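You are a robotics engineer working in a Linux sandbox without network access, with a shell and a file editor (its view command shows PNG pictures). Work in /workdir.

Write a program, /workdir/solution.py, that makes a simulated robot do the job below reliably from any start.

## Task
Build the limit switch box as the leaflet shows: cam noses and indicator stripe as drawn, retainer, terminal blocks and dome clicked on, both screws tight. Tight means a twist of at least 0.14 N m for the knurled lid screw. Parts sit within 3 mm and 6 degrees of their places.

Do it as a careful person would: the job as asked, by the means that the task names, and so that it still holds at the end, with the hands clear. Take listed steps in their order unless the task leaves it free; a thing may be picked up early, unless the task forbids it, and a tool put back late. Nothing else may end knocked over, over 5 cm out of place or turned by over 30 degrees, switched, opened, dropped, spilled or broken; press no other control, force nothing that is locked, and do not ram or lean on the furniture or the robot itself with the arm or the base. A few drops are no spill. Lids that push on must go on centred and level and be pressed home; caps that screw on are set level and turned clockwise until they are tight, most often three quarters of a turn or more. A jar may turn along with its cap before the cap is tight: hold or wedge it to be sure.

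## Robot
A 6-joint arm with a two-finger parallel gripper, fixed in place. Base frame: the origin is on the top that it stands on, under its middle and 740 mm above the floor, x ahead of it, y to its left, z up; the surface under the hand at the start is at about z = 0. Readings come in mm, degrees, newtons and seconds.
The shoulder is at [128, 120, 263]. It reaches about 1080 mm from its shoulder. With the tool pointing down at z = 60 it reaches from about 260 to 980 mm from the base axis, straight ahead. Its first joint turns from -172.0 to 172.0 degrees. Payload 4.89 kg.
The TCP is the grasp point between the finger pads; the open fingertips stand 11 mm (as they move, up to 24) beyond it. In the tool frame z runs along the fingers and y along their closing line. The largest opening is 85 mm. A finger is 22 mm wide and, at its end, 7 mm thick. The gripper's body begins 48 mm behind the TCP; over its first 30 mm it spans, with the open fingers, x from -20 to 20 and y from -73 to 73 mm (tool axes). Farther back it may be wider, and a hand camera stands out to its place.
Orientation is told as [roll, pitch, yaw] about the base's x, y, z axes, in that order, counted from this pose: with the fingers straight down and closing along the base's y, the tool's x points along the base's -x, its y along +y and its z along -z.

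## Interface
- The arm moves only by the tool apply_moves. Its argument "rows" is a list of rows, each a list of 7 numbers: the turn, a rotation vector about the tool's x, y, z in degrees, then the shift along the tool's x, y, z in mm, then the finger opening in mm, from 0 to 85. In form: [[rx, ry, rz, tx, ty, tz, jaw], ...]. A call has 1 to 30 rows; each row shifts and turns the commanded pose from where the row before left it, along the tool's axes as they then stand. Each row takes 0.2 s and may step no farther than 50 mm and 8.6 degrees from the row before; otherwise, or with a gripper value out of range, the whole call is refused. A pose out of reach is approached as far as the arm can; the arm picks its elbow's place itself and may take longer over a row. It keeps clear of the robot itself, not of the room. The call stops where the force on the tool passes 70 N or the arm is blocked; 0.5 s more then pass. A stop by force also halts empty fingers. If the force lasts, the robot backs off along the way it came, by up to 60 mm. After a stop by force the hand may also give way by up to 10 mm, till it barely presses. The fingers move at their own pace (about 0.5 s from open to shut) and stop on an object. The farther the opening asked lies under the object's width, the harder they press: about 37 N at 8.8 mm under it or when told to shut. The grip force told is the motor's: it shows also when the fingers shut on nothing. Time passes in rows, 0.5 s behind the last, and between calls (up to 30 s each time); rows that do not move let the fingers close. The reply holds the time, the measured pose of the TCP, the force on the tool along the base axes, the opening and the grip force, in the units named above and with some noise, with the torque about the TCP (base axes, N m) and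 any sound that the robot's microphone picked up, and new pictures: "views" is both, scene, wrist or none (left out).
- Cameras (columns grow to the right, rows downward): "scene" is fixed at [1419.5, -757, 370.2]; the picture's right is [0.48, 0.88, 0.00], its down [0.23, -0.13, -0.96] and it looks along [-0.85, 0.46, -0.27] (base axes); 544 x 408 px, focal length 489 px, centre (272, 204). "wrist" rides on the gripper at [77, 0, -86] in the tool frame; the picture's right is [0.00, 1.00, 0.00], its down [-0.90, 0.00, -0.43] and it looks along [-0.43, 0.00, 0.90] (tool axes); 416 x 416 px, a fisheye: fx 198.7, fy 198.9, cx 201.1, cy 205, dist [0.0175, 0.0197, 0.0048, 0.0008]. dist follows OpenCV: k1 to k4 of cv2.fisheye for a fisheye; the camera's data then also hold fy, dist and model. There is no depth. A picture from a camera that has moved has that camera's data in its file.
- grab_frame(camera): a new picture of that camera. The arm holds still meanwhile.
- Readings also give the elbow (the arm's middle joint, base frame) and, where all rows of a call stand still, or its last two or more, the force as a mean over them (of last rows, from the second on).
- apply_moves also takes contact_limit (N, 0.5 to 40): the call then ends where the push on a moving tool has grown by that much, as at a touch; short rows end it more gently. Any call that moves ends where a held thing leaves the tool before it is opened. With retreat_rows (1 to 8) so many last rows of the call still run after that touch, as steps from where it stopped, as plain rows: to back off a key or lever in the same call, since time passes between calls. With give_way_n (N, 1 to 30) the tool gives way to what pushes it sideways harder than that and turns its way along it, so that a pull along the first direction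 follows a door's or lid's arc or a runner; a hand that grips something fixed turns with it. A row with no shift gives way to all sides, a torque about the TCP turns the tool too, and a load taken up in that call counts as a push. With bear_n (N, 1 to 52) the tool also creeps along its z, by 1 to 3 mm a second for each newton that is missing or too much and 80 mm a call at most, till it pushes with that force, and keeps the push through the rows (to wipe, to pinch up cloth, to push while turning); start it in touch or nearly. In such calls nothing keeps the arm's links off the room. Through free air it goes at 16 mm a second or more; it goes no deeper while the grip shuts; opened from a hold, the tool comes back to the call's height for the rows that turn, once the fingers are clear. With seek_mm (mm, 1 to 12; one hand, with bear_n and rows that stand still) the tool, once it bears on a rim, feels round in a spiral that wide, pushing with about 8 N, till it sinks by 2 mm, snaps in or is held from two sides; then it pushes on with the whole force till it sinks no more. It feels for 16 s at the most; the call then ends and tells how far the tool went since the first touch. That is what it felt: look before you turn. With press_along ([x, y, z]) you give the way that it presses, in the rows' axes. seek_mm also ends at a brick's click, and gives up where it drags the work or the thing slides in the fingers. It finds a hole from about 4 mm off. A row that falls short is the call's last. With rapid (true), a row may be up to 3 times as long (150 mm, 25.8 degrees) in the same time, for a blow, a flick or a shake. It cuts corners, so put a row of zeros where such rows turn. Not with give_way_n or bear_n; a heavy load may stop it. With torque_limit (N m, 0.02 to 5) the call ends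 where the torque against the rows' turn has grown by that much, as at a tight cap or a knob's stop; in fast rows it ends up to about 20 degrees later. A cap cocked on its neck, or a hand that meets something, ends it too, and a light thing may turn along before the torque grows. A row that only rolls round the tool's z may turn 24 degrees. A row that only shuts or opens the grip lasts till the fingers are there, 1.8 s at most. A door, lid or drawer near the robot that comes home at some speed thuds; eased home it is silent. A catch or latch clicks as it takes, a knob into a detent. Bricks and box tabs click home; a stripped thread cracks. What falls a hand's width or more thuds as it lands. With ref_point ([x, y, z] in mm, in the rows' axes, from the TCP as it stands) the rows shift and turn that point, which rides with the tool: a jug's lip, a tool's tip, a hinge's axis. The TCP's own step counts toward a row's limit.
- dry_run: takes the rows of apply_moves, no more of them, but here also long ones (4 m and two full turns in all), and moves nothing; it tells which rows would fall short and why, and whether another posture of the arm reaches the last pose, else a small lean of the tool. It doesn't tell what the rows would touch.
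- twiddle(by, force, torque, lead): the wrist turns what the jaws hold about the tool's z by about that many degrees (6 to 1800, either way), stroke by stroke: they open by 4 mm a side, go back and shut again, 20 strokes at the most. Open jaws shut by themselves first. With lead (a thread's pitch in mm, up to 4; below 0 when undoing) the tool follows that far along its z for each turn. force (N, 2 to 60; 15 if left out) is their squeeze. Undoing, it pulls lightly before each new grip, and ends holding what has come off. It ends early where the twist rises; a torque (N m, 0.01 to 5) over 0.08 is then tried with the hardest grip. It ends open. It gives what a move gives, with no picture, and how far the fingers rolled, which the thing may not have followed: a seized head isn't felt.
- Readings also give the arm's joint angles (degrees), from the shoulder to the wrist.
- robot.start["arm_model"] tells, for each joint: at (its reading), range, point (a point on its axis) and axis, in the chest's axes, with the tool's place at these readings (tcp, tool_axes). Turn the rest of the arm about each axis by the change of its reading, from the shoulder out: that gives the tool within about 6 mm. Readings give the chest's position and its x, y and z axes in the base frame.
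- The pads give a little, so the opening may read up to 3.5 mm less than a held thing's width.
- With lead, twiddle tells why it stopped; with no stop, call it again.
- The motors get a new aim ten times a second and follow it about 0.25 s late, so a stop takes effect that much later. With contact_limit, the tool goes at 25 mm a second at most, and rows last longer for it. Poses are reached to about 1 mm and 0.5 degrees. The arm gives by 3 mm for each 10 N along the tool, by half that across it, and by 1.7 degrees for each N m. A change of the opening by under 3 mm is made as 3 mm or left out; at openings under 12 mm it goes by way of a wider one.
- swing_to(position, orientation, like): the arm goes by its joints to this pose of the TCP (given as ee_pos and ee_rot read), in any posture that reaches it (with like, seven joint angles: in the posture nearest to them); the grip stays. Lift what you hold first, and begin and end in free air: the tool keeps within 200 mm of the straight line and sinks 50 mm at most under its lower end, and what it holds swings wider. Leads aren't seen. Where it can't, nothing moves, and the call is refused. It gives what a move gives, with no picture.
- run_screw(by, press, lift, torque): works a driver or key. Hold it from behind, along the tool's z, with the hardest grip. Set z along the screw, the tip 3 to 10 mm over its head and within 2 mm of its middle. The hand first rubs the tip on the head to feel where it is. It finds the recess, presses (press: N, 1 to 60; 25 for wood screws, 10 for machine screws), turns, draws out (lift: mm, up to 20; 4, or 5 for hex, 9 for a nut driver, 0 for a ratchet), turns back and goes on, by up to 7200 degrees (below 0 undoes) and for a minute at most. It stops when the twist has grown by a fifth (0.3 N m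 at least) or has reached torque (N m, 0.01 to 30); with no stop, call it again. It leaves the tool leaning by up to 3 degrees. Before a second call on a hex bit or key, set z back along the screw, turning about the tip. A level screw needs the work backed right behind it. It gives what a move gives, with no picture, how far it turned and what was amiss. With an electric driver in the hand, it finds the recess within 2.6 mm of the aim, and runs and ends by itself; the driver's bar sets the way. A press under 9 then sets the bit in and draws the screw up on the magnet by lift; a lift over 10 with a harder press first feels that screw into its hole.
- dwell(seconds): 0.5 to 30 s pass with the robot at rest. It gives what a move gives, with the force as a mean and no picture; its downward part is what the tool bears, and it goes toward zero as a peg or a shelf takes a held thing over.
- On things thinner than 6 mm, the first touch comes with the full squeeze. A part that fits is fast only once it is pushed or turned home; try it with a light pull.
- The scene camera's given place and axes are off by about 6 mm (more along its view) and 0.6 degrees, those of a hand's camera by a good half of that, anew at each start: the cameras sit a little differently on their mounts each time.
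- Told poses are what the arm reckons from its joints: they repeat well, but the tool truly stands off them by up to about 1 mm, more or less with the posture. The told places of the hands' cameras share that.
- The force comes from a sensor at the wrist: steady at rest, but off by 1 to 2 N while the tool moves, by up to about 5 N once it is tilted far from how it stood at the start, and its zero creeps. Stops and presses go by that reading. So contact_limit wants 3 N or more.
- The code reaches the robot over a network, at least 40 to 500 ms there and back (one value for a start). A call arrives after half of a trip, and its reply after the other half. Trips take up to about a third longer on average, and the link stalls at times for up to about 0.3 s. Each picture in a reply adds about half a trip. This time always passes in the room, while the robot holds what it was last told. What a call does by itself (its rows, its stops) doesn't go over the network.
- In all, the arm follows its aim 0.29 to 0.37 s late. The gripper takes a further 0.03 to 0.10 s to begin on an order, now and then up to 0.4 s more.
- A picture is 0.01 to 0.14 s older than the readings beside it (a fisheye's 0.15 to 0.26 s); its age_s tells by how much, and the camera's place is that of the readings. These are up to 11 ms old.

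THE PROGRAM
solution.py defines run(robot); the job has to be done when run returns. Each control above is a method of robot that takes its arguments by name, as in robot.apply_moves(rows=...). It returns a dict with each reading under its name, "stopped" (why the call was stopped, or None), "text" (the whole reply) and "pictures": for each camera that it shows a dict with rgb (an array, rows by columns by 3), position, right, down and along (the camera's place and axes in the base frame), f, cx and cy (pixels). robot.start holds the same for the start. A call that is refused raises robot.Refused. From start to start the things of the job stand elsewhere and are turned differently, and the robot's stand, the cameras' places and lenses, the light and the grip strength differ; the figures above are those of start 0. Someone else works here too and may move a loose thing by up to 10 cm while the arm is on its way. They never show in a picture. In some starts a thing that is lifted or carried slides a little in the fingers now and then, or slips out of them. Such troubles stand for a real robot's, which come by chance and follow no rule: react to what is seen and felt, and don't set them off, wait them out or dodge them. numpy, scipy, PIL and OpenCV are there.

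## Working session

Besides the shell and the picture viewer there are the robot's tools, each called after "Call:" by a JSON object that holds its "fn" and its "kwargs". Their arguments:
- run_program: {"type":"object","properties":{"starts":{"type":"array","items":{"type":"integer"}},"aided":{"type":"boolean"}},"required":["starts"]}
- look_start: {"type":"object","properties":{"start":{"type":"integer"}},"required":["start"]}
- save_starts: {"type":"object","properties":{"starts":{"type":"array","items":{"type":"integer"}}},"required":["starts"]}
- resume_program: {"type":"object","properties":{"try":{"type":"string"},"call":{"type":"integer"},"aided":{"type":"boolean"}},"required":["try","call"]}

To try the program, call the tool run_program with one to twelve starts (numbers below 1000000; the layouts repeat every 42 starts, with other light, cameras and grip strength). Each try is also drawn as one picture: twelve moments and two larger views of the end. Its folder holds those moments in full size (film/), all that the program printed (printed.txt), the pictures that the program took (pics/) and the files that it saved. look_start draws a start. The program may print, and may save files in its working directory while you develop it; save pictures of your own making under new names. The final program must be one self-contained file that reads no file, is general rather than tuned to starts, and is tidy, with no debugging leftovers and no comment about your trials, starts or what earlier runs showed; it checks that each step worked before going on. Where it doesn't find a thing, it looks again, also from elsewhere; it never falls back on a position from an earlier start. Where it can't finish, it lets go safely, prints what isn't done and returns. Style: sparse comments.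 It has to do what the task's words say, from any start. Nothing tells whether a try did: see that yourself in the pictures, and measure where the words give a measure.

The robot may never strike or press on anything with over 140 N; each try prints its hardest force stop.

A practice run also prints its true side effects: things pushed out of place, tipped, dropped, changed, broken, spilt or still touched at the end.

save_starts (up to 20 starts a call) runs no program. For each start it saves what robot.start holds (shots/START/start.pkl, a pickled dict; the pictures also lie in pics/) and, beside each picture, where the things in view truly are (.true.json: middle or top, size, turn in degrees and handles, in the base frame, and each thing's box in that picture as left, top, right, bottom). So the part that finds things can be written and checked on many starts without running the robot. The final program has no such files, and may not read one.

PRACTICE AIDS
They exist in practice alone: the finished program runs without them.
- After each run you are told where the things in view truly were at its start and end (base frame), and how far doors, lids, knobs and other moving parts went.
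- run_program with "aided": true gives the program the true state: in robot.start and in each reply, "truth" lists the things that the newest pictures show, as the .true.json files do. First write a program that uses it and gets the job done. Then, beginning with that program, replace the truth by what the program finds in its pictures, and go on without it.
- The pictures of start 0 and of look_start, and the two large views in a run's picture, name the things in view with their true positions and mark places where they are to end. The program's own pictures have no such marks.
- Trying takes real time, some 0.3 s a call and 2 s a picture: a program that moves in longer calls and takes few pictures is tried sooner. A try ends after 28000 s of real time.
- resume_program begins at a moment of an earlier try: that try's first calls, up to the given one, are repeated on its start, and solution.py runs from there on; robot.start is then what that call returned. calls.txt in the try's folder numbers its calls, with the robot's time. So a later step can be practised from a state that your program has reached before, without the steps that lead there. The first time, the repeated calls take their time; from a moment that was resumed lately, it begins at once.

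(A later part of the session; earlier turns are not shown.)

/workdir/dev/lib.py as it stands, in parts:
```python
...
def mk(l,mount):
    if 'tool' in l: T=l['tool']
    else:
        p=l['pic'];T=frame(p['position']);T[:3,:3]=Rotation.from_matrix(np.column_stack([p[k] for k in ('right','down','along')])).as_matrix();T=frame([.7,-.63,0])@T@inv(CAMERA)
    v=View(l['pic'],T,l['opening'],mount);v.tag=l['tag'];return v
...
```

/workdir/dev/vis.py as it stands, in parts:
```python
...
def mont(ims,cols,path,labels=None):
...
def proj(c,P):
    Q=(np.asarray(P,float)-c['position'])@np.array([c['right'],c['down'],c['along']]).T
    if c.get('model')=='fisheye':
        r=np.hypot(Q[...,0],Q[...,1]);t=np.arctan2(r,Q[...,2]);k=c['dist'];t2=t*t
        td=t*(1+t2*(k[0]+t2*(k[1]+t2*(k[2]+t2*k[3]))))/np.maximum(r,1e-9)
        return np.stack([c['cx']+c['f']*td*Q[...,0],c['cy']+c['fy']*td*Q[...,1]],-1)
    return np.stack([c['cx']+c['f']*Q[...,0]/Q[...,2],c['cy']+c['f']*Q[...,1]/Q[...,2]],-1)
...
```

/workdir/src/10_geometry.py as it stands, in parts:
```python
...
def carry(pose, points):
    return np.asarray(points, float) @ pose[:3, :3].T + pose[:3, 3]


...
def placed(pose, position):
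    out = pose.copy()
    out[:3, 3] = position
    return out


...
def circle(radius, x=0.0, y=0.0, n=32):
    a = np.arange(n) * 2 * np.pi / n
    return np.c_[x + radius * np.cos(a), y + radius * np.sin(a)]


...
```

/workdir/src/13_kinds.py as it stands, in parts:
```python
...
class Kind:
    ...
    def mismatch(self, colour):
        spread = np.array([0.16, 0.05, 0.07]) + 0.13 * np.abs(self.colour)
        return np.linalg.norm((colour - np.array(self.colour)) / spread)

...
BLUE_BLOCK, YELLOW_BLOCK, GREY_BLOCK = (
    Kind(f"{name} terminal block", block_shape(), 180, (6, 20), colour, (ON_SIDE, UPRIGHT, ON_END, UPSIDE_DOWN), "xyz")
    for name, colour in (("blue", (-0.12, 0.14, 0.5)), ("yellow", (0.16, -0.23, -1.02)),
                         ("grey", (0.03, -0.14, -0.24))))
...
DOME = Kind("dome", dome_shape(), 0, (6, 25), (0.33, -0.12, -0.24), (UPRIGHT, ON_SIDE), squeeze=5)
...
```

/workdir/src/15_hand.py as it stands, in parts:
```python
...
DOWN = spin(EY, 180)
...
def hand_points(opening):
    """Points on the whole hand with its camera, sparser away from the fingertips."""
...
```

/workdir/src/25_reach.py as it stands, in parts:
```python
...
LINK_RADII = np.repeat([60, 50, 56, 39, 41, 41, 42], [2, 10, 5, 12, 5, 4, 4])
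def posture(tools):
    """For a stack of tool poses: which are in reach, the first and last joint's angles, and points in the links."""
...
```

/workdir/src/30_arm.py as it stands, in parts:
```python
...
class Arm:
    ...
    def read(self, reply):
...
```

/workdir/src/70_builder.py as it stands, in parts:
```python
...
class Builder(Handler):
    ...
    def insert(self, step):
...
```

```bash
cd /workdir; grep -E '^#|stopp|click|sound|force on' runs/017_start9/trace.txt | cut -c1-230
```

```text
# 41 CHECKPOINT 0 t 89.2 real 63 cpu 14
# 45 examine [752.5 367.5  12. ] {bush:(0.68 0.68), yellow t:(0.23 0.23), indicato:(0.19 0.19)}
# 45 found bush [750.  365.3  -0.7] -3 0 0.68
# 45 fitting 0 0 0 35
# 47 pre 0.71 0.68 [-0.3 -0.1  0.2]
# 50 closed 21.3 21.1 37.7
# 52 firm 0.64 [-0.2 -0.2 -0. ] [ 0. -0. -0.]
# 52 loose 0.69 [ 0.2 -0.2 -1.3] [-0.3 -2.2  0.1]
# 54 firm 0.51 [ 0.1 -0.  -0. ] [-0.  0.  0.]
# 54 loose 0.53 [ 0.4 -0.1 -0.9] [-0.2 -2.6  0.2]
# 54 drift 0.76 [ 0.2 -0.   0.3] -0.03
56 apply_m {contact_limit:5, n:5, j:0} t=120.8 p=[579.7, 56.0, 60.0] r=[0.3, 0.1, 44.9] F=[2.0, -0.1, -2.2] T=[0.0, 0.03, 0.01] o=21.1 g=37.7 stopped in row 4: touch
# 56 gap 7.8 [0.1 0. ]
# 57 press 20 4.8 False
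# 58 press 35 -0.3 False
# 59 eased -0.2
# 66 inspect bush 0.68 [ 0.6 -0.8  4.8] [-0.2 -0.3 -0. ]
69 apply_m {contact_limit:5, n:6, j:0} t=146.7 p=[580.1, 56.7, 63.9] r=[0.1, 0.1, 44.7] F=[0.5, 0.6, 0.0] T=[-0.08, 0.05, 0.01] o=0.0 g=31.0 stopped in row 6: touch
# 70 press 20 5.1 False
# 71 press 35 1.3 False
# 72 press 50 1.2 False
# 73 eased 1.3
# 78 inspect bush 0.67 [ 0.7 -0.8  0.7] [-0.3 -0.3 -0. ]
# 78 CHECKPOINT 1 t 163.6 real 128 cpu 21
# 82 examine [616.4 252.3  50.4] {shaft:(0.59 0.59)}
# 82 found shaft [615.2 254.1   3.5] 43 0 0.59
# 82 fitting 0 0 0 23
# 84 pre 0.48 0.59 [ 0.2 -0.3  0. ]
# 87 closed 9.0 8.8 37.8
# 89 firm 0.44 [ 0.2 -0.1  0. ] [-0.   0.  -0.1]
# 89 loose 0.48 [ 2.6 -0.   4.8] [-0.2  5.3 -0.9]
# 91 firm 0.37 [-1.4 -0.1 -0. ] [-0.   0.  -0.2]
# 91 loose 0.51 [-44.1   0.2  -9. ] [ -0.4 -22.6   0.7]
# 91 SLID
# 91 drift 0.8 [-0.1 -0.1  0. ] 0.05
93 apply_m {contact_limit:5, n:8, j:0} t=188.4 p=[568.7, 52.9, 106.6] r=[0.1, 22.3, 17.4] F=[-0.2, 0.9, -0.2] T=[-0.11, -0.02, 0.1] o=8.8 g=38.2 stopped in row 7: touch
# 93 gap 10.8 [0.3 0.1]
94 apply_m {bear_n:10, seek_mm:3, n:3, j:0} t=193.4 p=[567.7, 53.2, 93.7] r=[1.2, 24.0, 16.7] F=[0.4, 1.95, 5.84] T=[-0.13, 0.05, 0.07] o=8.8 g=38.3 the tool went since the first touch: [-1.3, 0.4, -12.5] | stopped in row 3: it sa
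# 96 gap -2.2 [-0.2  0.5]
# 97 press 8 -2.4 False
# 98 eased -2.4
# 104 inspect shaft 0.21 [ 1.   1.8 -2.9] [ 1.3 -0.1 -0.4]
# 104 CHECKPOINT 2 t 210.3 real 165 cpu 23
# 108 examine [821.2 293.8  12. ] {red cam:(0.85 0.83)}
# 108 found red cam [823.2 294.2  -0.5] -179 0 0.85
# 108 fitting 1 0 0 37
# 110 pre 0.69 0.85 [ 0.1 -0.3 -0.2]
# 113 closed 22.8 22.9 37.6
# 115 firm 0.59 [-0.  -0.4  0. ] [-0.   0.   0.7]
# 115 loose 0.67 [-2.6 -0.2  4.3] [-0.1 -1.3 -0.1]
# 117 firm 0.51 [ 0.2 -0.   0. ] [-0.   0.   0.9]
# 117 loose 0.59 [-2.3  0.2  3.6] [-0.7 -5.1 -2.1]
# 117 drift 0.73 [ 0.3 -0.2  0.4] -0.04
119 apply_m {contact_limit:5, n:19, j:0} t=239.6 p=[580.2, 56.8, 61.4] r=[0.0, -0.2, 46.6] F=[0.7, 0.1, 0.7] T=[-0.02, 0.09, 0.02] o=22.9 g=37.9 stopped in row 19: touch
# 119 gap 0.2 [0.1 0.2]
# 120 press 8 0.2 False
# 121 eased 0.2
# 127 inspect red cam 0.7 [-0.4  0.4  0.4] [-0.  -0.5  0.6]
# 127 CHECKPOINT 3 t 254.2 real 200 cpu 26
# 132 examine [953.8 122.5  12. ] {spacer:(0.67 0.67), microswi:(0.2 0.2)}
# 132 found spacer [954.2 123.8  -0.5] 7 0 0.67
# 132 fitting 0 0 0 35
# 134 pre 0.73 0.67 [-0.1 -0.2  0.1]
# 137 closed 20.9 21.1 38.0
# 139 firm 0.66 [ 0.1 -0.2 -0. ] [-0.  -0.   0.1]
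# 139 loose 0.68 [ 0.1 -0.2 -0.6] [-0.  -2.   0.4]
# 141 firm 0.54 [ 0.  0. -0.] [ 0.  -0.   0.1]
# 141 loose 0.61 [-0.5 -0.   0. ] [-0.4 -5.5 -0.8]
# 141 drift 0.74 [ 0.1 -0.3  0.2] -0.0
143 apply_m {contact_limit:5, n:17, j:0} t=287.3 p=[580.5, 56.2, 70.5] r=[0.4, 0.0, 44.8] F=[0.3, 0.0, 0.4] T=[0.01, 0.04, 0.02] o=21.1 g=37.6 stopped in row 17: touch
# 143 gap 0.4 [ 0.4 -0.1]
# 144 press 8 0.4 False
# 145 eased 0.4
# 151 inspect spacer 0.54 [0.4 0.  1. ] [0.1 0.  0. ]
# 151 CHECKPOINT 4 t 302.6 real 245 cpu 31
# 155 examine [715.   51.2  12. ] {green ca:(0.76 0.76)}
# 155 found green cam [717.   49.8  -0.6] 151 0 0.76
# 155 fitting 1 0 0 37
# 157 pre 0.67 0.76 [-0.3  0.  -0.1]
# 160 closed 22.8 22.9 37.9
# 162 firm 0.53 [-0.2 -0.2  0. ] [0.  0.  0.4]
# 162 loose 0.59 [-2.1 -0.2  3.1] [ 0.4 -3.2  0.6]
# 164 firm 0.53 [ 0.5 -0.1  0. ] [-0.   0.   0.4]
# 164 loose 0.6 [-1.8 -0.   3.3] [ 0.1 -0.3  0.2]
# 164 drift 0.76 [ 0.4  0.1 -0.2] 0.03
166 apply_m {contact_limit:5, n:15, j:0} t=332.5 p=[579.9, 56.8, 79.0] r=[0.0, -0.3, 135.8] F=[1.2, 0.1, 1.0] T=[-0.02, 0.14, 0.02] o=22.9 g=37.2 stopped in row 15: touch
# 166 gap 0.3 [ 0.3 -0. ]
# 167 press 8 0.1 False
# 168 eased 0.2
# 174 inspect green cam 0.77 [0.  0.3 0.7] [-0.   0.2  0.5]
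# 174 CHECKPOINT 5 t 346.8 real 287 cpu 34
# 178 examine [452.5 -27.5  12. ] {spacer:(0.23 0.23), microswi:(0.51 0.51)}
# 178 found microswitch [452.9 -27.9  -0.7] -129 0 0.51
# 178 fitting 4 0 0 48
# 180 pre 0.57 0.51 [-0.  -0.4 -0. ]
# 183 closed 33.9 34.1 37.5
# 185 firm 0.48 [-0.3 -0.2  0. ] [ 0. -0.  0.]
# 185 loose 0.52 [-1.9 -0.1  2. ] [-0.  -2.9  0. ]
# 187 firm 0.51 [0.2 0.3 0. ] [ 0.  -0.   0.2]
# 187 loose 0.53 [-3.2  0.2  4. ] [ 0.1 -4.9  0.1]
# 187 drift 0.84 [-0.4  0.1  0.2] 0.02
189 apply_m {contact_limit:5, n:10, j:0} t=380.9 p=[551.5, 28.6, 58.8] r=[0.0, 0.1, -135.1] F=[0.1, 0.1, -0.3] T=[-0.01, 0.01, 0.02] o=34.1 g=37.3 stopped in row 10: touch
# 189 gap -0.5 [ 0.2 -0. ]
# 190 press 8 -0.4 False
# 191 eased -0.5
# 197 inspect microswitch 0.42 [ 0.3 -0.3  1. ] [ 0.3 -0.5  0.2]
# 197 CHECKPOINT 6 t 396.5 real 335 cpu 41
# 201 examine [ 612.5 -118.8   12. ] {shaft:(0.15 0.15), insulato:(0.86 0.86), lid scre:(0.2 0.2), dome:(0.14 0.14)}
# 201 found insulator [ 613.8 -119.3   -0.3] 76 0 0.86
# 201 fitting 4 0 0 48
# 204 pre 0.89 0.86 [-0.2  0.3  0.2]
# 207 closed 33.9 34.1 37.8
# 209 firm 0.75 [0.  0.2 0. ] [ 0.  -0.  -0.5]
# 209 loose 0.82 [-1.9 -0.   2.2] [-0.  -3.7 -0.2]
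# 211 firm 0.7 [ 0.  -0.4  0. ] [-0.  -0.   0.4]
# 211 loose 0.71 [-1.1 -0.3  1.4] [ 0.1 -2.   0.5]
# 211 drift 0.75 [ 0.1 -0.1 -0.1] 0.06
213 apply_m {contact_limit:5, n:8, j:0} t=436.8 p=[551.0, 27.6, 69.4] r=[0.0, 0.1, 45.4] F=[0.5, 0.4, 0.1] T=[-0.07, 0.04, 0.02] o=34.1 g=37.7 stopped in row 8: touch
# 213 gap 0.2 [-0.3 -0.4]
# 214 press 8 0.2 False
# 215 eased 0.2
# 221 inspect insulator 0.78 [-0.2  0.   0.2] [ 0.  -0.3 -0. ]
# 221 CHECKPOINT 7 t 450.7 real 388 cpu 49
# 227 examine [603.8 507.5  12. ] {spacer:(0.2 0.08), microswi:(0.22 0.15)}
# 242 examine [ 225.  -296.2   12. ] {microswi:(0.53 0.53)}
# 242 found microswitch [ 224.6 -299.8   -0.9] 109 0 0.53
# 242 fitting 1 0 0 48
# 244 pre 0.64 0.53 [-0.1 -0.2 -0.1]
# 247 closed 33.9 34.1 37.3
# 249 firm 0.53 [0.2 0.  0. ] [ 0.  -0.  -0.4]
# 249 loose 0.58 [-2.  -0.   2.6] [-0.1 -3.5 -0.2]
# 252 firm 0.41 [ 0. -0.  0.] [-0.  -0.  -0.6]
# 252 loose 0.46 [-4.1  0.   4.7] [ 0.3 -5.7  0.7]
# 252 drift 0.86 [-0.2 -0.1  0.5] -0.02
254 apply_m {contact_limit:5, n:6, j:0} t=528.5 p=[550.9, 27.7, 76.8] r=[0.1, 0.2, -136.5] F=[1.2, 0.0, 0.4] T=[-0.01, 0.16, 0.02] o=34.1 g=37.4 stopped in row 6: touch
# 254 gap -0.6 [-0.1 -0.1]
# 255 press 8 -0.6 False
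# 256 eased -0.7
# 262 inspect microswitch 0.48 [ 0.3 -0.7  0.6] [-0.3  0.5 -0.2]
# 262 CHECKPOINT 8 t 542.4 real 481 cpu 60
# 266 examine [ 376.2 -257.5   12. ] {red cam:(0.31 0.31), retainer:(0.59 0.59)}
# 266 found retainer [ 375.4 -257.3   -0.6] 64 0 0.59
# 266 fitting 2 0 0 28
# 268 pre 0.8 0.59 [ 0.6 -0.1 -0.1]
# 271 closed 14.0 14.1 37.6
# 273 firm 0.5 [-0. -0.  0.] [-0.   0.   0.2]
# 273 loose 0.77 [-4.9 -0.1  6.8] [ 0.  -7.3 -0.3]
# 275 firm 0.72 [-0.1  0.  -0. ] [-0.  -0.  -0.4]
# 275 loose 0.76 [-0.5  0.1 -0.9] [  0.  -16.3  -0.3]
# 275 drift 0.82 [-0.  0. -0.] 0.03
277 apply_m {contact_limit:5, n:3, j:0} t=574.0 p=[550.7, 28.6, 97.4] r=[-0.1, 7.8, -45.3] F=[0.8, 0.7, 0.9] T=[-0.12, 0.06, 0.04] o=14.1 g=37.2 stopped in row 3: touch
# 277 gap 1.4 [-0.2 -0.2]
# 278 press 20 1.3 False
# 279 press 35 -2.8 False
280 apply_m {bear_n:50, n:8, j:0} t=579.9 p=[552.2, 27.9, 88.4] r=[-0.1, 7.9, -45.2] F=[-11.54, 2.78, 42.36] T=[0.0, 0.05, 0.03] o=14.1 g=38.0 stops so far: 1, the hardest at 87 N | stopped in row 5: the force on the tool passed i
# 280 press 50 -7.6 False
# 281 eased -7.6
# 287 inspect retainer 0.51 [ 1.2  0.3 -2.1] [0.  0.3 0.8]
290 apply_m {contact_limit:5, n:5, j:0} t=600.0 p=[550.9, 27.9, 103.8] r=[0.0, 0.1, -45.5] F=[0.0, -0.7, 1.3] T=[0.11, -0.02, 0.01] o=0.0 g=27.8 stops so far: 1, the hardest at 87 N | stopped in row 5: touch
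# 291 press 20 6.2 False
# 292 press 35 6.1 False
# 293 press 50 6.0 False
# 294 eased 6.5
# 299 inspect retainer 0.75 [0.7 2.7 6.1] [ 0.2  0.7 -0.2]
# 299 CHECKPOINT 9 t 617.1 real 561 cpu 66
# 303 examine [850. 110.  12.] {blue ter:(0.52 0.52)}
# 303 found blue terminal block [855.3 100.8   6.9] -155 90 0.52
# 303 staging 58 24 58 38
# 305 pre 0.69 0.52 [ 0.7 -0.6 -0.4]
# 308 closed 24.0 24.0 37.4
# 310 firm 0.68 [-0.3 -0.1  0. ] [ 0. -0. -0.]
# 310 loose 0.69 [-1.3 -0.1  1.3] [ 0.1 -0.3  0.1]
312 apply_m {contact_limit:4, n:7, j:0} t=645.0 p=[774.5, -48.2, 24.0] r=[0.1, 57.9, -99.7] F=[0.9, 1.5, 0.5] T=[0.04, 0.04, 0.04] o=24.0 g=37.8 stops so far: 1, the hardest at 87 N | stopped in row 7: touch
# 318 examine [777.7 -29.2  11.8] {blue ter:(0.56 0.56)}
# 318 found blue terminal block [777.  -34.    0.1] 172 8 0.56
# 318 fitting 0 0 0 32
# 320 pre 0.51 0.56 [-0.6 -0.4  0. ]
# 323 closed 16.4 15.2 37.8
# 325 firm 0.46 [-0.2 -1.3 -0. ] [-0.  -0.   2.3]
# 325 loose 0.52 [-0.1 -0.8 -0.1] [-2.  -0.   2.9]
# 327 firm 0.42 [0.2 0.1 0. ] [-0.  -0.   1.3]
# 327 loose 0.47 [ 1.7  0.4 -3.4] [-0.9 -2.6  1.3]
# 327 drift 0.86 [0.1 0.3 0.1] -0.02
329 apply_m {contact_limit:5, n:3, j:0} t=676.3 p=[608.6, 81.1, 62.4] r=[7.6, -0.5, 48.4] F=[0.3, -0.9, -0.3] T=[0.02, 0.0, 0.02] o=15.2 g=37.3 stops so far: 1, the hardest at 87 N | stopped in row 3: touch
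# 329 gap 5.2 [ 0.5 -0.6]
330 apply_m {bear_n:10, seek_mm:3, n:3, j:0} t=681.8 p=[609.2, 80.1, 59.5] r=[7.9, -1.1, 48.1] F=[-1.1, 0.25, 7.26] T=[-0.02, -0.01, -0.01] o=14.7 g=37.2 the tool went since the first touch: [0.0, -0.9, -1.9] | stops so far: 1, th
332 apply_m {contact_limit:5, n:2, j:0} t=684.4 p=[609.2, 80.1, 59.7] r=[7.9, -1.1, 48.1] F=[0.0, -0.8, 1.3] T=[0.09, 0.04, -0.01] o=14.7 g=38.2 stops so far: 1, the hardest at 87 N | stopped in row 2: touch
# 332 gap 2.5 [ 1.1 -1.6]
# 333 press 20 1.2 False
# 334 press 35 1.1 False
# 335 press 50 0.3 False
# 336 eased 1.6
# 342 inspect blue terminal block 0.67 [0.3 0.6 1.2] [0.9 0.3 1.4]
345 apply_m {contact_limit:5, n:5, j:0} t=713.8 p=[607.0, 83.0, 72.3] r=[0.1, 0.2, 44.6] F=[0.3, -0.5, -0.1] T=[0.06, 0.01, 0.01] o=0.0 g=27.3 stops so far: 1, the hardest at 87 N | stopped in row 5: touch
# 346 press 20 1.4 False
# 347 press 35 0.5 False
# 348 press 50 0.5 False
# 349 eased 0.7
# 354 inspect blue terminal block 0.63 [-0.2  0.1  0. ] [0.4 1.  1.5]
# 354 CHECKPOINT 10 t 731.6 real 662 cpu 73
# 358 examine [671.2 375.   12. ] {bush:(0.37 0.27), yellow t:(0.59 0.57), indicato:(0.3 0.28)}
# 358 found yellow terminal block [686.9 387.2   7.1] -96 90 0.59
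# 358 staging 120 24 58 38
# 360 pre 0.65 0.59 [ 0.4  0.2 -0.5]
# 363 closed 24.0 30.8 37.7
# 365 MISHAP the fingers did not close on the yellow terminal block
# 369 examine [676.  388.3   7.1] {yellow t:(0.67 0.64)}
# 369 found yellow terminal block [686.2 389.    7.1] -93 90 0.67
# 369 staging 105 24 58 42
# 371 pre 0.59 0.67 [ 0.8 -0.3 -0.4]
# 374 closed 24.0 30.8 37.6
# 376 MISHAP the fingers did not close on the yellow terminal block
# 380 examine [675.3 389.5   7.1] {yellow t:(0.68 0.65)}
# 380 found yellow terminal block [685.8 390.    7.4] -92 90 0.68
# 380 staging 105 24 58 42
# 382 pre 0.62 0.68 [ 0.6 -0.  -0.6]
# 385 closed 24.0 30.4 37.7
# 387 MISHAP the fingers did not close on the yellow terminal block
# 391 examine [674.8 390.3   7.4] {yellow t:(0.68 0.66)}
# 391 found yellow terminal block [685.  391.8   7.4] -89 90 0.68
# 391 staging 83 24 58 43
# 393 pre 0.61 0.68 [ 0.2 -0.1 -0.5]
# 396 closed 24.0 24.0 37.9
# 398 firm 0.62 [-2.  -0.1  0. ] [0.  0.  0.3]
# 398 loose 0.66 [-3.4 -0.2  2.1] [0.1 0.4 0.6]
400 apply_m {contact_limit:4, n:7, j:0} t=822.7 p=[771.0, 234.5, 27.6] r=[0.1, 58.0, -39.9] F=[0.1, 2.6, 1.7] T=[-0.27, -0.12, 0.23] o=24.0 g=38.4 stops so far: 1, the hardest at 87 N | stopped in row 7: touch
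# 406 examine [757.2 245.9  14.3] {yellow t:(0.56 0.56)}
# 406 found yellow terminal block [761.  242.8   0.6] -129 8 0.56
# 406 fitting 2 0 0 38
# 408 pre 0.65 0.56 [-0.4 -0.  -0.2]
# 411 closed 24.0 24.0 38.1
# 413 firm 0.34 [ 0.1 -0.   0. ] [-0.   0.   0.5]
# 413 loose 0.61 [ 0.2 -0.   5.3] [-0.1 10.5  0.6]
# 415 firm 0.54 [ 0.2  0.1 -0. ] [-0.  -0.  -0.3]
# 415 loose 0.58 [ 1.8  0.3 -3.3] [-0.3 -2.8 -0.5]
# 415 drift 0.76 [-0.1  0.2  0.2] 0.1
417 apply_m {contact_limit:5, n:3, j:0} t=852.0 p=[618.9, 70.4, 69.1] r=[0.3, -2.3, -45.2] F=[0.5, -0.4, 0.2] T=[0.07, 0.06, 0.02] o=24.0 g=37.7 stops so far: 1, the hardest at 87 N | stopped in row 3: touch
# 417 gap 1.0 [-0.7  0.3]
# 418 press 20 1.0 False
# 419 press 35 -1.4 False
420 apply_m {bear_n:50, n:8, j:0} t=858.4 p=[620.0, 70.1, 56.1] r=[0.4, -2.5, -45.2] F=[-13.01, 1.03, 39.42] T=[-0.04, 0.05, 0.01] o=24.0 g=37.6 stops so far: 2, the hardest at 117 N | stopped in row 7: the force on the tool passe
# 420 press 50 -12.0 False
# 421 eased -11.9
# 427 inspect yellow terminal block 0.71 [0.2 0.4 1.6] [ 0.1 -0.1 -3.1]
430 apply_m {contact_limit:5, n:4, j:0} t=879.2 p=[622.2, 67.7, 72.4] r=[0.0, 0.1, -45.3] F=[0.5, -0.9, 0.0] T=[0.07, 0.05, 0.01] o=0.0 g=27.7 stops so far: 2, the hardest at 117 N | stopped in row 4: touch
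# 431 press 20 0.6 False
# 432 press 35 0.5 False
# 433 press 50 0.5 False
# 434 eased 0.7
# 440 inspect yellow terminal block 0.69 [0.1 0.4 0.3] [ 0.1  0.3 -2.9]
# 440 CHECKPOINT 11 t 898.1 real 793 cpu 86
# 444 examine [825.   51.2  12. ] {shaft:(0.32 0.32), insulato:(0.36 0.34), grey ter:(0.27 0.27), lid scre:(0.72 0.72), dome:(0.2 0.2)}
# 448 examine [750.  156.2  12. ] {shaft:(0.28 0.28), insulato:(0.33 0.3), grey ter:(0.2 0.2), lid scre:(0.68 0.68), dome:(0.21 0.21)}
# 456 examine [220. 200.  12.] {shaft:(0.26 0.24), insulato:(0.13 0.07), grey ter:(0.17 0.17), lid scre:(0.11 0.09), dome:(0.18 0.16)}
469 apply_m {n:17, j:85} t=976.0 p=[454.1, 215.6, 111.7] r=[-6.4, 7.9, 179.0] F=[-0.9, 0.2, 0.7] T=[0.09, -0.02, 0.0] o=86.5 g=1.9 stops so far: 3, the hardest at 117 N | stopped in row 7: the force on the tool passed its limit at
```

View /workdir/runs/017_start9/film.png

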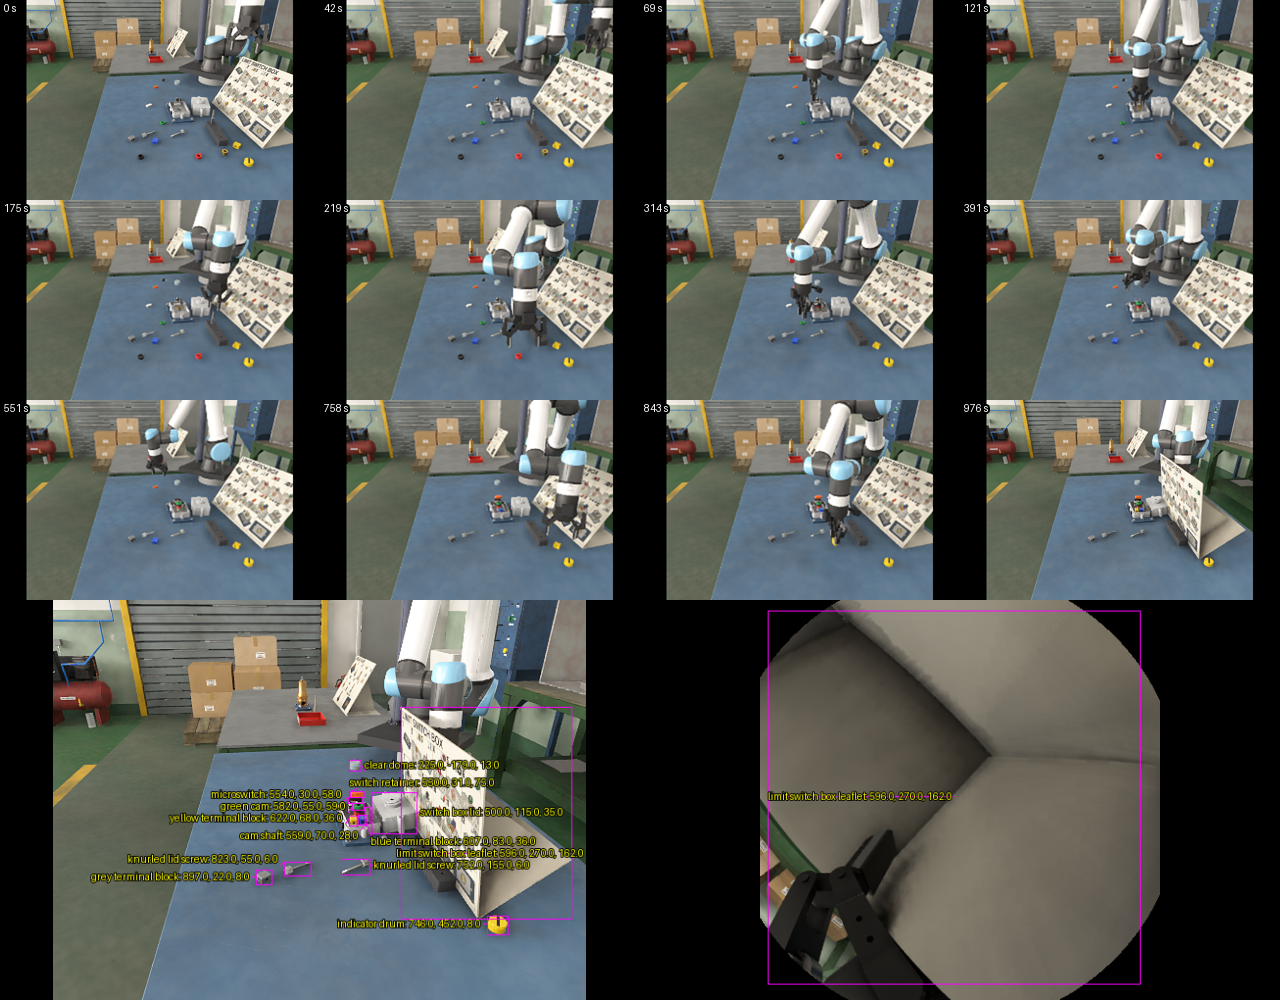

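```bash
cd /workdir; cat > dev/sk.py <<'E'
"""sk.py RUN from to: montage of sketches"""
import sys,pickle,cv2,numpy as np
sys.path.insert(0,'/workdir/dev');from vis import mont
S=pickle.load(open(f'/workdir/runs/{sys.argv[1]}/log.pkl','rb'))['sketch'];r=list(map(int,sys.argv[2:]))
S=[s for s in S if any(a<=s[0]<=b for a,b in zip(r[::2],r[1::2]))]
mont([cv2.imdecode(np.frombuffer(s[1],np.uint8),1)[...,::-1] for s in S],6,'/workdir/v/a.jpg',[s[0] for s in S])
E
cat >> dev/lib.py <<'E'
from PIL import Image
def load(run):
    """views of a run by call number"""
    D=pickle.load(open(f'/workdir/runs/{run}/log.pkl','rb'));F=sorted(glob.glob(f'/workdir/runs/{run}/pics/*_wrist.png'),key=lambda f:int(f.split('/')[-1].split('_')[0]))
    F=F[-len(D['log']):];V={}
    for l,f in zip(D['log'],F):
        l['pic']['rgb']=np.array(Image.open(f).convert('RGB'));V[int(l['tag'])]=mk(l,l['mount'])
    return V,D['states']
E
ls runs/017_start9/pics | grep -c wrist.png; grep -vE '^#' runs/017_start9/trace.txt | awk '($1>=330&&$1<=335)||($1>=346&&$1<=348)||($1>=418&&$1<=420)||$1>=449' | cut -c1-420; python3 dev/sk.py 017_start9 89 104 266 299 406 415
```

```text
136
330 apply_m {bear_n:10, seek_mm:3, n:3, j:0} t=681.8 p=[609.2, 80.1, 59.5] r=[7.9, -1.1, 48.1] F=[-1.1, 0.25, 7.26] T=[-0.02, -0.01, -0.01] o=14.7 g=37.2 the tool went since the first touch: [0.0, -0.9, -1.9] | stops so far: 1, the hardest at 87 N | stopped in row 3: it sank and bears again, or is held from two sides; the commanded pose is now the measured one
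331 apply_m {bear_n:2, n:4, j:0} t=683.3 p=[609.2, 80.1, 59.6] r=[7.8, -1.1, 48.1] F=[-1.5, -0.42, 2.47] T=[0.02, -0.01, -0.01] o=14.7 g=37.4 stops so far: 1, the hardest at 87 N
332 apply_m {contact_limit:5, n:2, j:0} t=684.4 p=[609.2, 80.1, 59.7] r=[7.9, -1.1, 48.1] F=[0.0, -0.8, 1.3] T=[0.09, 0.04, -0.01] o=14.7 g=38.2 stops so far: 1, the hardest at 87 N | stopped in row 2: touch
333 apply_m {bear_n:20, n:8, j:0} t=686.6 p=[609.5, 79.9, 58.4] r=[8.0, -1.0, 48.0] F=[-4.65, 0.26, 17.72] T=[0.07, 0.29, -0.09] o=14.7 g=38.1 stops so far: 1, the hardest at 87 N
334 apply_m {bear_n:35, n:8, j:0} t=688.9 p=[609.6, 79.9, 58.3] r=[8.1, -0.9, 47.8] F=[-8.91, 0.71, 33.53] T=[0.11, 0.37, -0.17] o=14.7 g=38.3 stops so far: 1, the hardest at 87 N
335 apply_m {bear_n:50, n:8, j:0} t=691.2 p=[609.7, 80.4, 57.5] r=[8.2, -0.9, 47.8] F=[-12.93, 1.31, 47.7] T=[0.11, 0.5, -0.2] o=15.2 g=38.0 stops so far: 1, the hardest at 87 N
346 apply_m {bear_n:20, n:8, j:0} t=716.1 p=[607.4, 82.9, 71.8] r=[0.0, 0.3, 44.6] F=[-4.1, -1.44, 17.9] T=[-0.04, 0.17, -0.01] o=0.0 g=28.2 stops so far: 1, the hardest at 87 N
347 apply_m {bear_n:35, n:8, j:0} t=718.3 p=[607.4, 82.7, 70.9] r=[0.2, 0.3, 44.6] F=[-9.75, 0.4, 33.46] T=[-0.01, 0.32, -0.02] o=0.0 g=28.0 heard: snap | stops so far: 1, the hardest at 87 N
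348 apply_m {bear_n:50, n:8, j:0} t=720.6 p=[607.4, 82.7, 70.9] r=[0.2, 0.3, 44.6] F=[-14.09, 0.77, 48.24] T=[-0.02, 0.48, -0.02] o=0.0 g=28.0 stops so far: 1, the hardest at 87 N
418 apply_m {bear_n:20, n:8, j:0} t=854.3 p=[618.9, 70.4, 69.1] r=[0.3, -2.4, -45.3] F=[-5.39, -0.09, 18.5] T=[0.04, 0.16, 0.02] o=24.0 g=37.3 stops so far: 1, the hardest at 87 N
419 apply_m {bear_n:35, n:8, j:0} t=856.5 p=[618.8, 70.8, 66.7] r=[0.2, -2.3, -45.3] F=[-10.26, 1.04, 31.67] T=[0.07, 0.32, -0.02] o=24.0 g=37.9 stops so far: 1, the hardest at 87 N
420 apply_m {bear_n:50, n:8, j:0} t=858.4 p=[620.0, 70.1, 56.1] r=[0.4, -2.5, -45.2] F=[-13.01, 1.03, 39.42] T=[-0.04, 0.05, 0.01] o=24.0 g=37.6 stops so far: 2, the hardest at 117 N | stopped in row 7: the force on the tool passed its limit at 117 N (the readings are from after the stop); the commanded pose is now the measured one
449 apply_m {n:30, j:85} t=942.1 p=[309.1, 331.6, 307.4] r=[-9.5, 5.6, 39.6] F=[0.3, -1.1, -1.7] T=[0.1, 0.01, 0.0] o=85.1 g=0.0 stops so far: 2, the hardest at 117 N
450 apply_m {n:18, j:85} t=944.1 p=[219.9, 297.4, 306.9] r=[-5.0, 12.4, 91.3] F=[0.4, -1.0, -1.6] T=[0.08, 0.01, 0.0] o=85.1 g=0.1 out of reach, approached as far as the arm can: row 7 (row 7: the arm would meet the robot's body; short by 7.0 mm and 4.0 degrees) | stops so far: 2, the hardest at 117 N
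451 apply_m {n:8, j:85} t=946.4 p=[180.5, 267.5, 94.2] r=[0.0, 15.3, 120.2] F=[0.71, -0.6, -1.66] T=[0.03, 0.02, 0.02] o=85.1 g=0.1 stops so far: 2, the hardest at 117 N
452 pic 130
453 apply_m {n:30, j:85} t=947.8 p=[179.9, 268.6, 213.2] r=[-0.1, 15.3, 120.2] F=[0.2, -0.8, -1.8] T=[0.04, -0.04, -0.01] o=85.1 g=0.1 out of reach, approached as far as the arm can: row 3 (row 3: the arm would meet the robot's body; short by 27.0 mm and 0.0 degrees) | stops so far: 2, the hardest at 117 N
454 apply_m {n:6, j:85} t=949.7 p=[149.0, 322.2, 104.1] r=[0.0, 15.3, 120.2] F=[0.33, -0.04, -1.65] T=[0.02, -0.02, 0.02] o=85.1 g=0.2 stops so far: 2, the hardest at 117 N
455 apply_m {n:25, j:85} t=951.4 p=[177.4, 273.2, 99.6] r=[-9.1, 17.7, 152.1] F=[0.6, -1.0, -1.4] T=[0.12, -0.02, 0.04] o=85.1 g=0.1 out of reach, approached as far as the arm can: row 5 (row 5: the arm would meet the robot's body; short by 8.0 mm and 5.0 degrees) | stops so far: 2, the hardest at 117 N
456 pic 131
457 apply_m {n:30, j:85} t=963.1 p=[176.8, 273.4, 174.3] r=[-9.3, 17.8, 152.0] F=[0.4, -1.1, -1.7] T=[0.15, -0.07, 0.02] o=85.1 g=0.0 out of reach, approached as far as the arm can: row 2 (row 2: the arm would meet the robot's body; short by 19.0 mm and 0.0 degrees) | stops so far: 2, the hardest at 117 N
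458 apply_m {n:6, j:85} t=965.0 p=[194.2, 273.4, 121.8] r=[-12.1, 17.1, 143.9] F=[0.47, -0.55, -1.42] T=[0.06, -0.1, 0.01] o=85.1 g=0.0 stops so far: 2, the hardest at 117 N
459 apply_m {n:23, j:85} t=967.1 p=[202.9, 276.6, 171.8] r=[-2.8, 17.2, -162.0] F=[0.4, -1.0, -1.5] T=[0.18, -0.05, 0.02] o=85.1 g=0.0 out of reach, approached as far as the arm can: row 7 (row 7: the arm would meet the robot's body; short by 6.0 mm and 6.0 degrees) | stops so far: 2, the hardest at 117 N
460 pic 132
461 apply_m {n:26, j:85} t=968.0 p=[203.2, 276.8, 171.7] r=[-2.9, 17.2, -162.1] F=[1.0, -0.7, -1.9] T=[0.14, 0.01, 0.02] o=85.1 g=0.1 out of reach, approached as far as the arm can: row 1 (row 1: the arm would meet the robot's body; short by 41.0 mm and 0.0 degrees) | stops so far: 2, the hardest at 117 N
462 apply_m {n:21, j:85} t=968.9 p=[203.2, 276.8, 171.7] r=[-2.9, 17.2, -162.6] F=[0.6, -0.6, -1.4] T=[0.12, -0.01, 0.01] o=85.1 g=0.1 out of reach, approached as far as the arm can: row 1 (row 1: the arm would meet the robot's body; short by 8.0 mm and 8.0 degrees) | stops so far: 2, the hardest at 117 N
463 pic 133
464 apply_m {n:22, j:85} t=969.8 p=[203.2, 276.8, 171.7] r=[-2.9, 17.2, -162.6] F=[0.8, -0.6, -1.3] T=[0.12, 0.02, 0.01] o=85.1 g=0.0 out of reach, approached as far as the arm can: row 1 (row 1: the arm would meet the robot's body; short by 41.0 mm and 0.0 degrees) | stops so far: 2, the hardest at 117 N
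465 apply_m {n:17, j:85} t=970.7 p=[203.1, 276.8, 171.7] r=[-2.9, 17.2, -162.6] F=[0.8, -0.3, -1.3] T=[0.08, 0.02, 0.0] o=85.1 g=0.0 out of reach, approached as far as the arm can: row 1 (row 1: the arm would meet the robot's body; short by 24.0 mm and 8.0 degrees) | stops so far: 2, the hardest at 117 N
466 pic 134
467 apply_m {n:30, j:85} t=972.5 p=[203.2, 276.8, 171.7] r=[-2.9, 17.2, -162.6] F=[0.4, -0.4, -1.1] T=[0.09, -0.02, 0.0] o=85.1 g=0.1 out of reach, approached as far as the arm can: row 1 (row 1: the arm would meet the robot's body; short by 45.0 mm and 0.0 degrees) | stops so far: 2, the hardest at 117 N
468 apply_m {n:5, j:85} t=974.1 p=[245.2, 294.6, 98.9] r=[-2.9, 17.2, -162.6] F=[0.27, -0.12, -1.07] T=[0.09, -0.09, 0.01] o=85.1 g=0.0 stops so far: 2, the hardest at 117 N
469 apply_m {n:17, j:85} t=976.0 p=[454.1, 215.6, 111.7] r=[-6.4, 7.9, 179.0] F=[-0.9, 0.2, 0.7] T=[0.09, -0.02, 0.0] o=86.5 g=1.9 stops so far: 3, the hardest at 117 N | stopped in row 7: the force on the tool passed its limit at 87 N (the readings are from after the stop); the commanded pose is now the measured one
```

View /workdir/v/a.jpg

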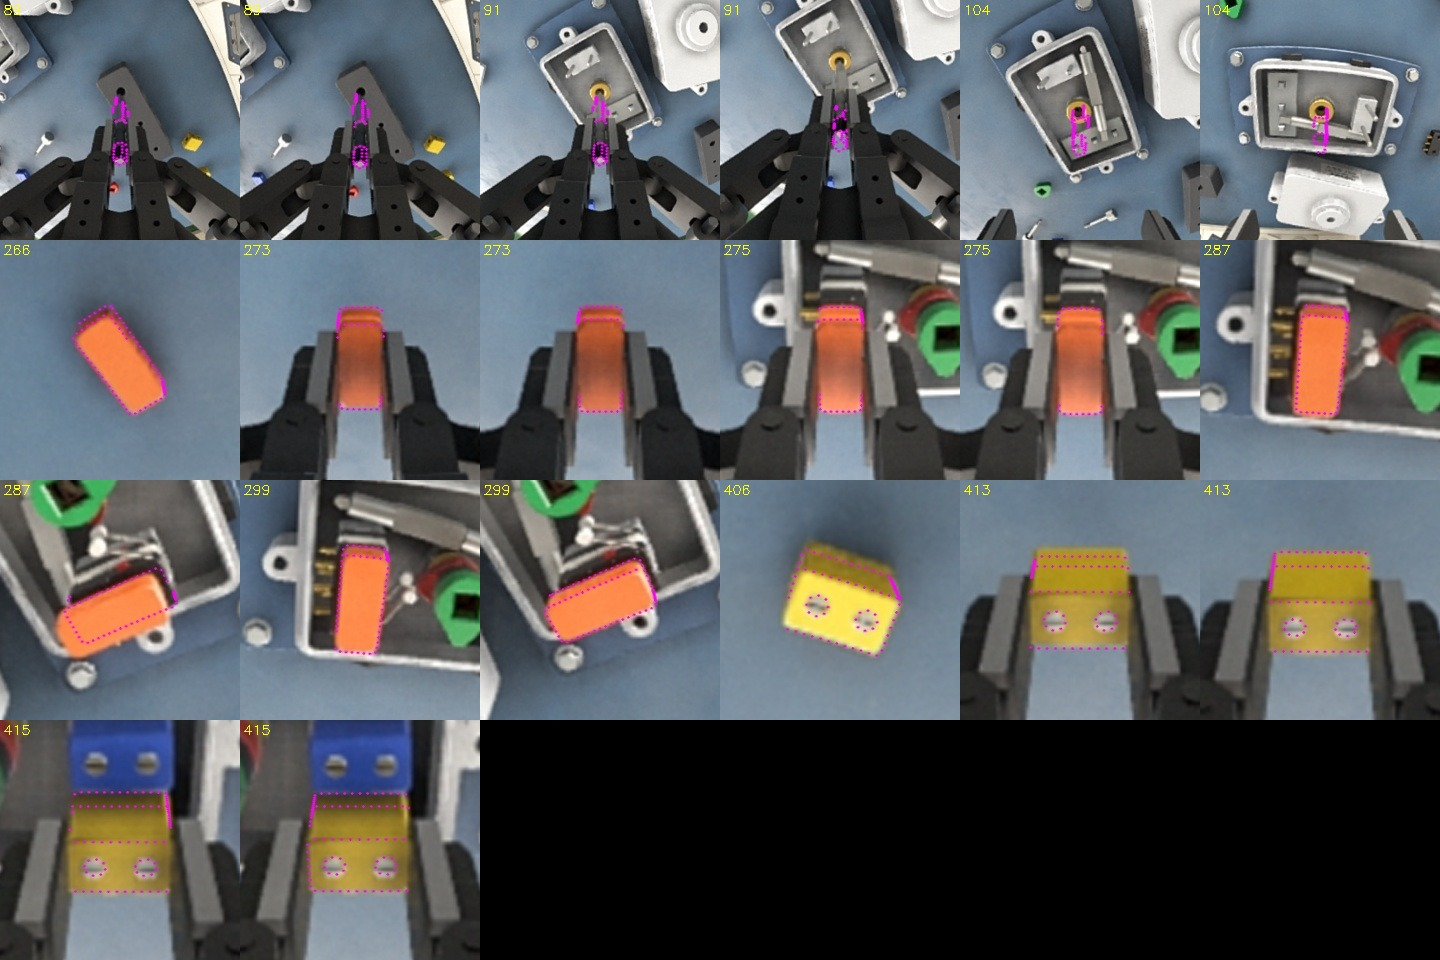

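```bash
cd /workdir; grep -n heard runs/017_start9/trace.txt | cut -c1-60,150-260; cat > /tmp/t.py <<'E'
exec(open('/workdir/dev/lib.py').read())
V,S=load('017_start9')
for k in (0,7,11):
  print(k)
  for n,p,c,f,sc in S[k]['things']:
    if not isinstance(n,str): print(np.array(p)[:2,3].round(),np.ptp(n,axis=0),np.array(c),'%.1f %.1f'%(GREY_BLOCK.mismatch(c),DOME.mismatch(c)))
    if k==0 and isinstance(n,str): print(n,np.array(p)[:2,3].round())
from vis import proj
ims=[]
for s in (0,9,13,16):
    c=pickle.load(open(f'shots/{s}/start.pkl','rb'))['pictures']['scene'];im=c['rgb'].copy()
    for z in range(100,700,40):
        for P,col in (((-60,-170),(255,0,0)),((0,-170),(0,255,0))): cv2.circle(im,tuple(proj(c,(*P,z)).round().astype(int).tolist()),1,col,-1)
    ims.append(im)
mont(ims,2,'v/a.jpg')
E
python3 /tmp/t.py
```

```text
524:347 apply_m {bear_n:35, n:8, j:0} t=718.3 p=[607.4, 82.7d: snap | stops so far: 1, the hardest at 87 N
654:431 apply_m {bear_n:20, n:8, j:0} t=881.4 p=[622.5, 67.7rd: snap | stops so far: 2, the hardest at 117 N
0
box [580.  56.]
stand [616. 252.]
shaft [616. 252.]
lid [477. 127.]
[ 225. -296.] [40.  42.5] [-0.52 -0.21 -0.36] 3.7 4.6
[ 376. -258.] [42.5 35. ] [ 0.04 -0.67 -1.19] 12.2 12.7
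[ 221. -180.] [52.5 45. ] [ 0.38 -0.11 -0.24] 2.2 0.3
[ 612. -119.] [40.  27.5] [ 0.54 -0.16 -0.29] 3.1 1.3
[452. -28.] [35. 40.] [-0.51 -0.18 -0.32] 3.4 4.3
[898.  21.] [30.  27.5] [-0.16 -0.09 -0.17] 1.5 2.6
[715.  51.] [30.  27.5] [-0.38  0.47 -0.03] 9.5 9.8
[825.  51.] [70.  27.5] [ 0.16 -0.11 -0.22] 0.9 0.9
[524.  89.] [67.5 47.5] [-0.59 -0.05 -0.08] 4.3 4.9
[850. 110.] [35. 30.] [-0.07  0.17  0.61] 9.6 9.7
[954. 122.] [22.5 20. ] [-0.85 -0.09 -0.16] 5.5 5.9
[750. 156.] [60.  37.5] [ 0.2  -0.13 -0.25] 1.0 0.7
[821. 294.] [37.5 32.5] [-0.25 -0.83 -0.95] 12.5 13.3
[752. 368.] [30. 30.] [-0.1  -0.28 -0.81] 6.0 6.5
[676. 388.] [37.5 35. ] [ 0.19 -0.25 -1.15] 9.2 9.2
[748. 452.] [45. 45.] [ 0.08 -0.25 -1.08] 8.5 8.7
[604. 508.] [47.5 35. ] [-0.61 -0.16 -0.34] 4.0 4.8
7
[ 225. -296.] [40.  42.5] [-0.52 -0.21 -0.36] 3.7 4.6
[ 376. -258.] [42.5 35. ] [ 0.04 -0.67 -1.19] 12.2 12.7
[ 221. -180.] [52.5 45. ] [ 0.38 -0.11 -0.24] 2.2 0.3
[898.  21.] [30.  27.5] [-0.16 -0.09 -0.17] 1.5 2.6
[825.  51.] [70.  27.5] [ 0.16 -0.11 -0.22] 0.9 0.9
[524.  89.] [67.5 47.5] [-0.59 -0.05 -0.08] 4.3 4.9
[850. 110.] [35. 30.] [-0.07  0.17  0.61] 9.6 9.7
[750. 156.] [60.  37.5] [ 0.2  -0.13 -0.25] 1.0 0.7
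[676. 388.] [37.5 35. ] [ 0.19 -0.25 -1.15] 9.2 9.2
[748. 452.] [45. 45.] [ 0.08 -0.25 -1.08] 8.5 8.7
[604. 508.] [47.5 35. ] [-0.61 -0.16 -0.34] 4.0 4.8
11
[ 221. -180.] [52.5 45. ] [ 0.38 -0.11 -0.24] 2.2 0.3
[898.  21.] [30.  27.5] [-0.16 -0.09 -0.17] 1.5 2.6
[825.  51.] [70.  27.5] [ 0.16 -0.11 -0.22] 0.9 0.9
[524.  89.] [67.5 47.5] [-0.59 -0.05 -0.08] 4.3 4.9
[750. 156.] [60.  37.5] [ 0.2  -0.13 -0.25] 1.0 0.7
[220. 200.] [60. 80.] [ 0.13 -0.16 -0.37] 1.4 1.7
[748. 450.] [45. 45.] [-0.11 -0.19 -1.  ] 7.6 7.9
```

View /workdir/v/a.jpg

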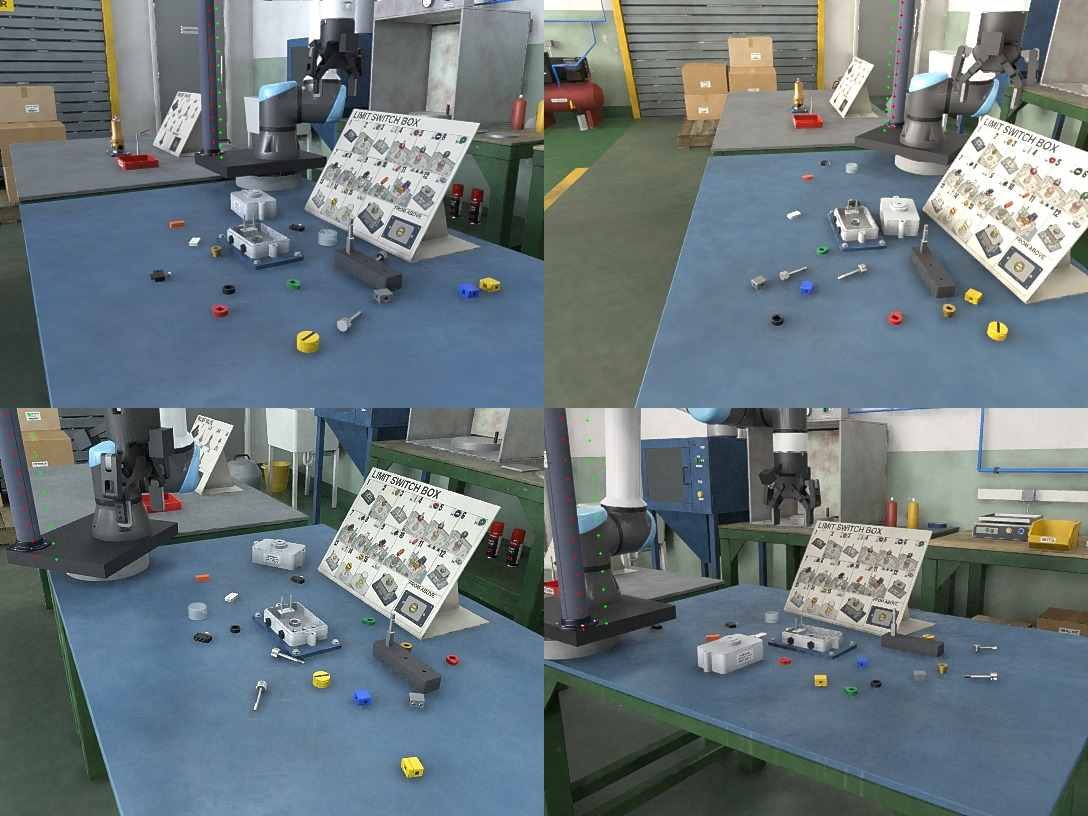

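```bash
cd /workdir; cat > /tmp/t.py <<'E'
exec(open('/workdir/dev/lib.py').read())
for p,r in (((179.9,268.6,213.2),(-0.1,15.3,120.2)),((176.8,273.4,174.3),(-9.3,17.8,152)),((203.2,276.8,171.7),(-2.9,17.2,-162.6)),((219.9,297.4,306.9),(-5,12.4,91.3)),((177.4,273.2,99.6),(-9.1,17.7,152.1)),((180.5,267.5,94.2),(0,15.3,120.2))):
    T=placed(DOWN,p);T[:3,:3]=Rotation.from_euler('xyz',r,degrees=True).as_matrix()@DOWN[:3,:3]
    ok,f,l,L=posture(T[None]);d=np.linalg.norm(L[0,:,:2]-[-67,-170],axis=1)-LINK_RADII
    H=carry(T,hand_points(85));dh=(np.linalg.norm(H[:,None]-L[0,:29],axis=2)-LINK_RADII[:29]).min(0)
    print(ok,f,l,'mast',d.min().round(),d.argmin(),'hand',dh.min().round(),dh.argmin(),L[0,16])
E
python3 /tmp/t.py
```

```text
[ True] [51.32] [-68.2] mast 42.0 16 hand 44.0 28 [-36.43 -77.24 670.54]
[ True] [53.78] [-101.4] mast 38.0 16 hand 80.0 28 [-33.48 -81.93 670.31]
[ True] [40.57] [-157.87] mast 43.0 16 hand 95.0 28 [-64.05 -70.65 664.22]
[ True] [47.51] [-43.74] mast 44.0 16 hand 47.0 28 [-43.22 -72.73 669.71]
[False] [53.56] [-101.65] mast 188.0 0 hand 80.0 28 [ 64.58  51.65 685.69]
[ True] [51.07] [-68.43] mast 188.0 16 hand 45.0 28 [ 57.7   40.13 686.96]
```

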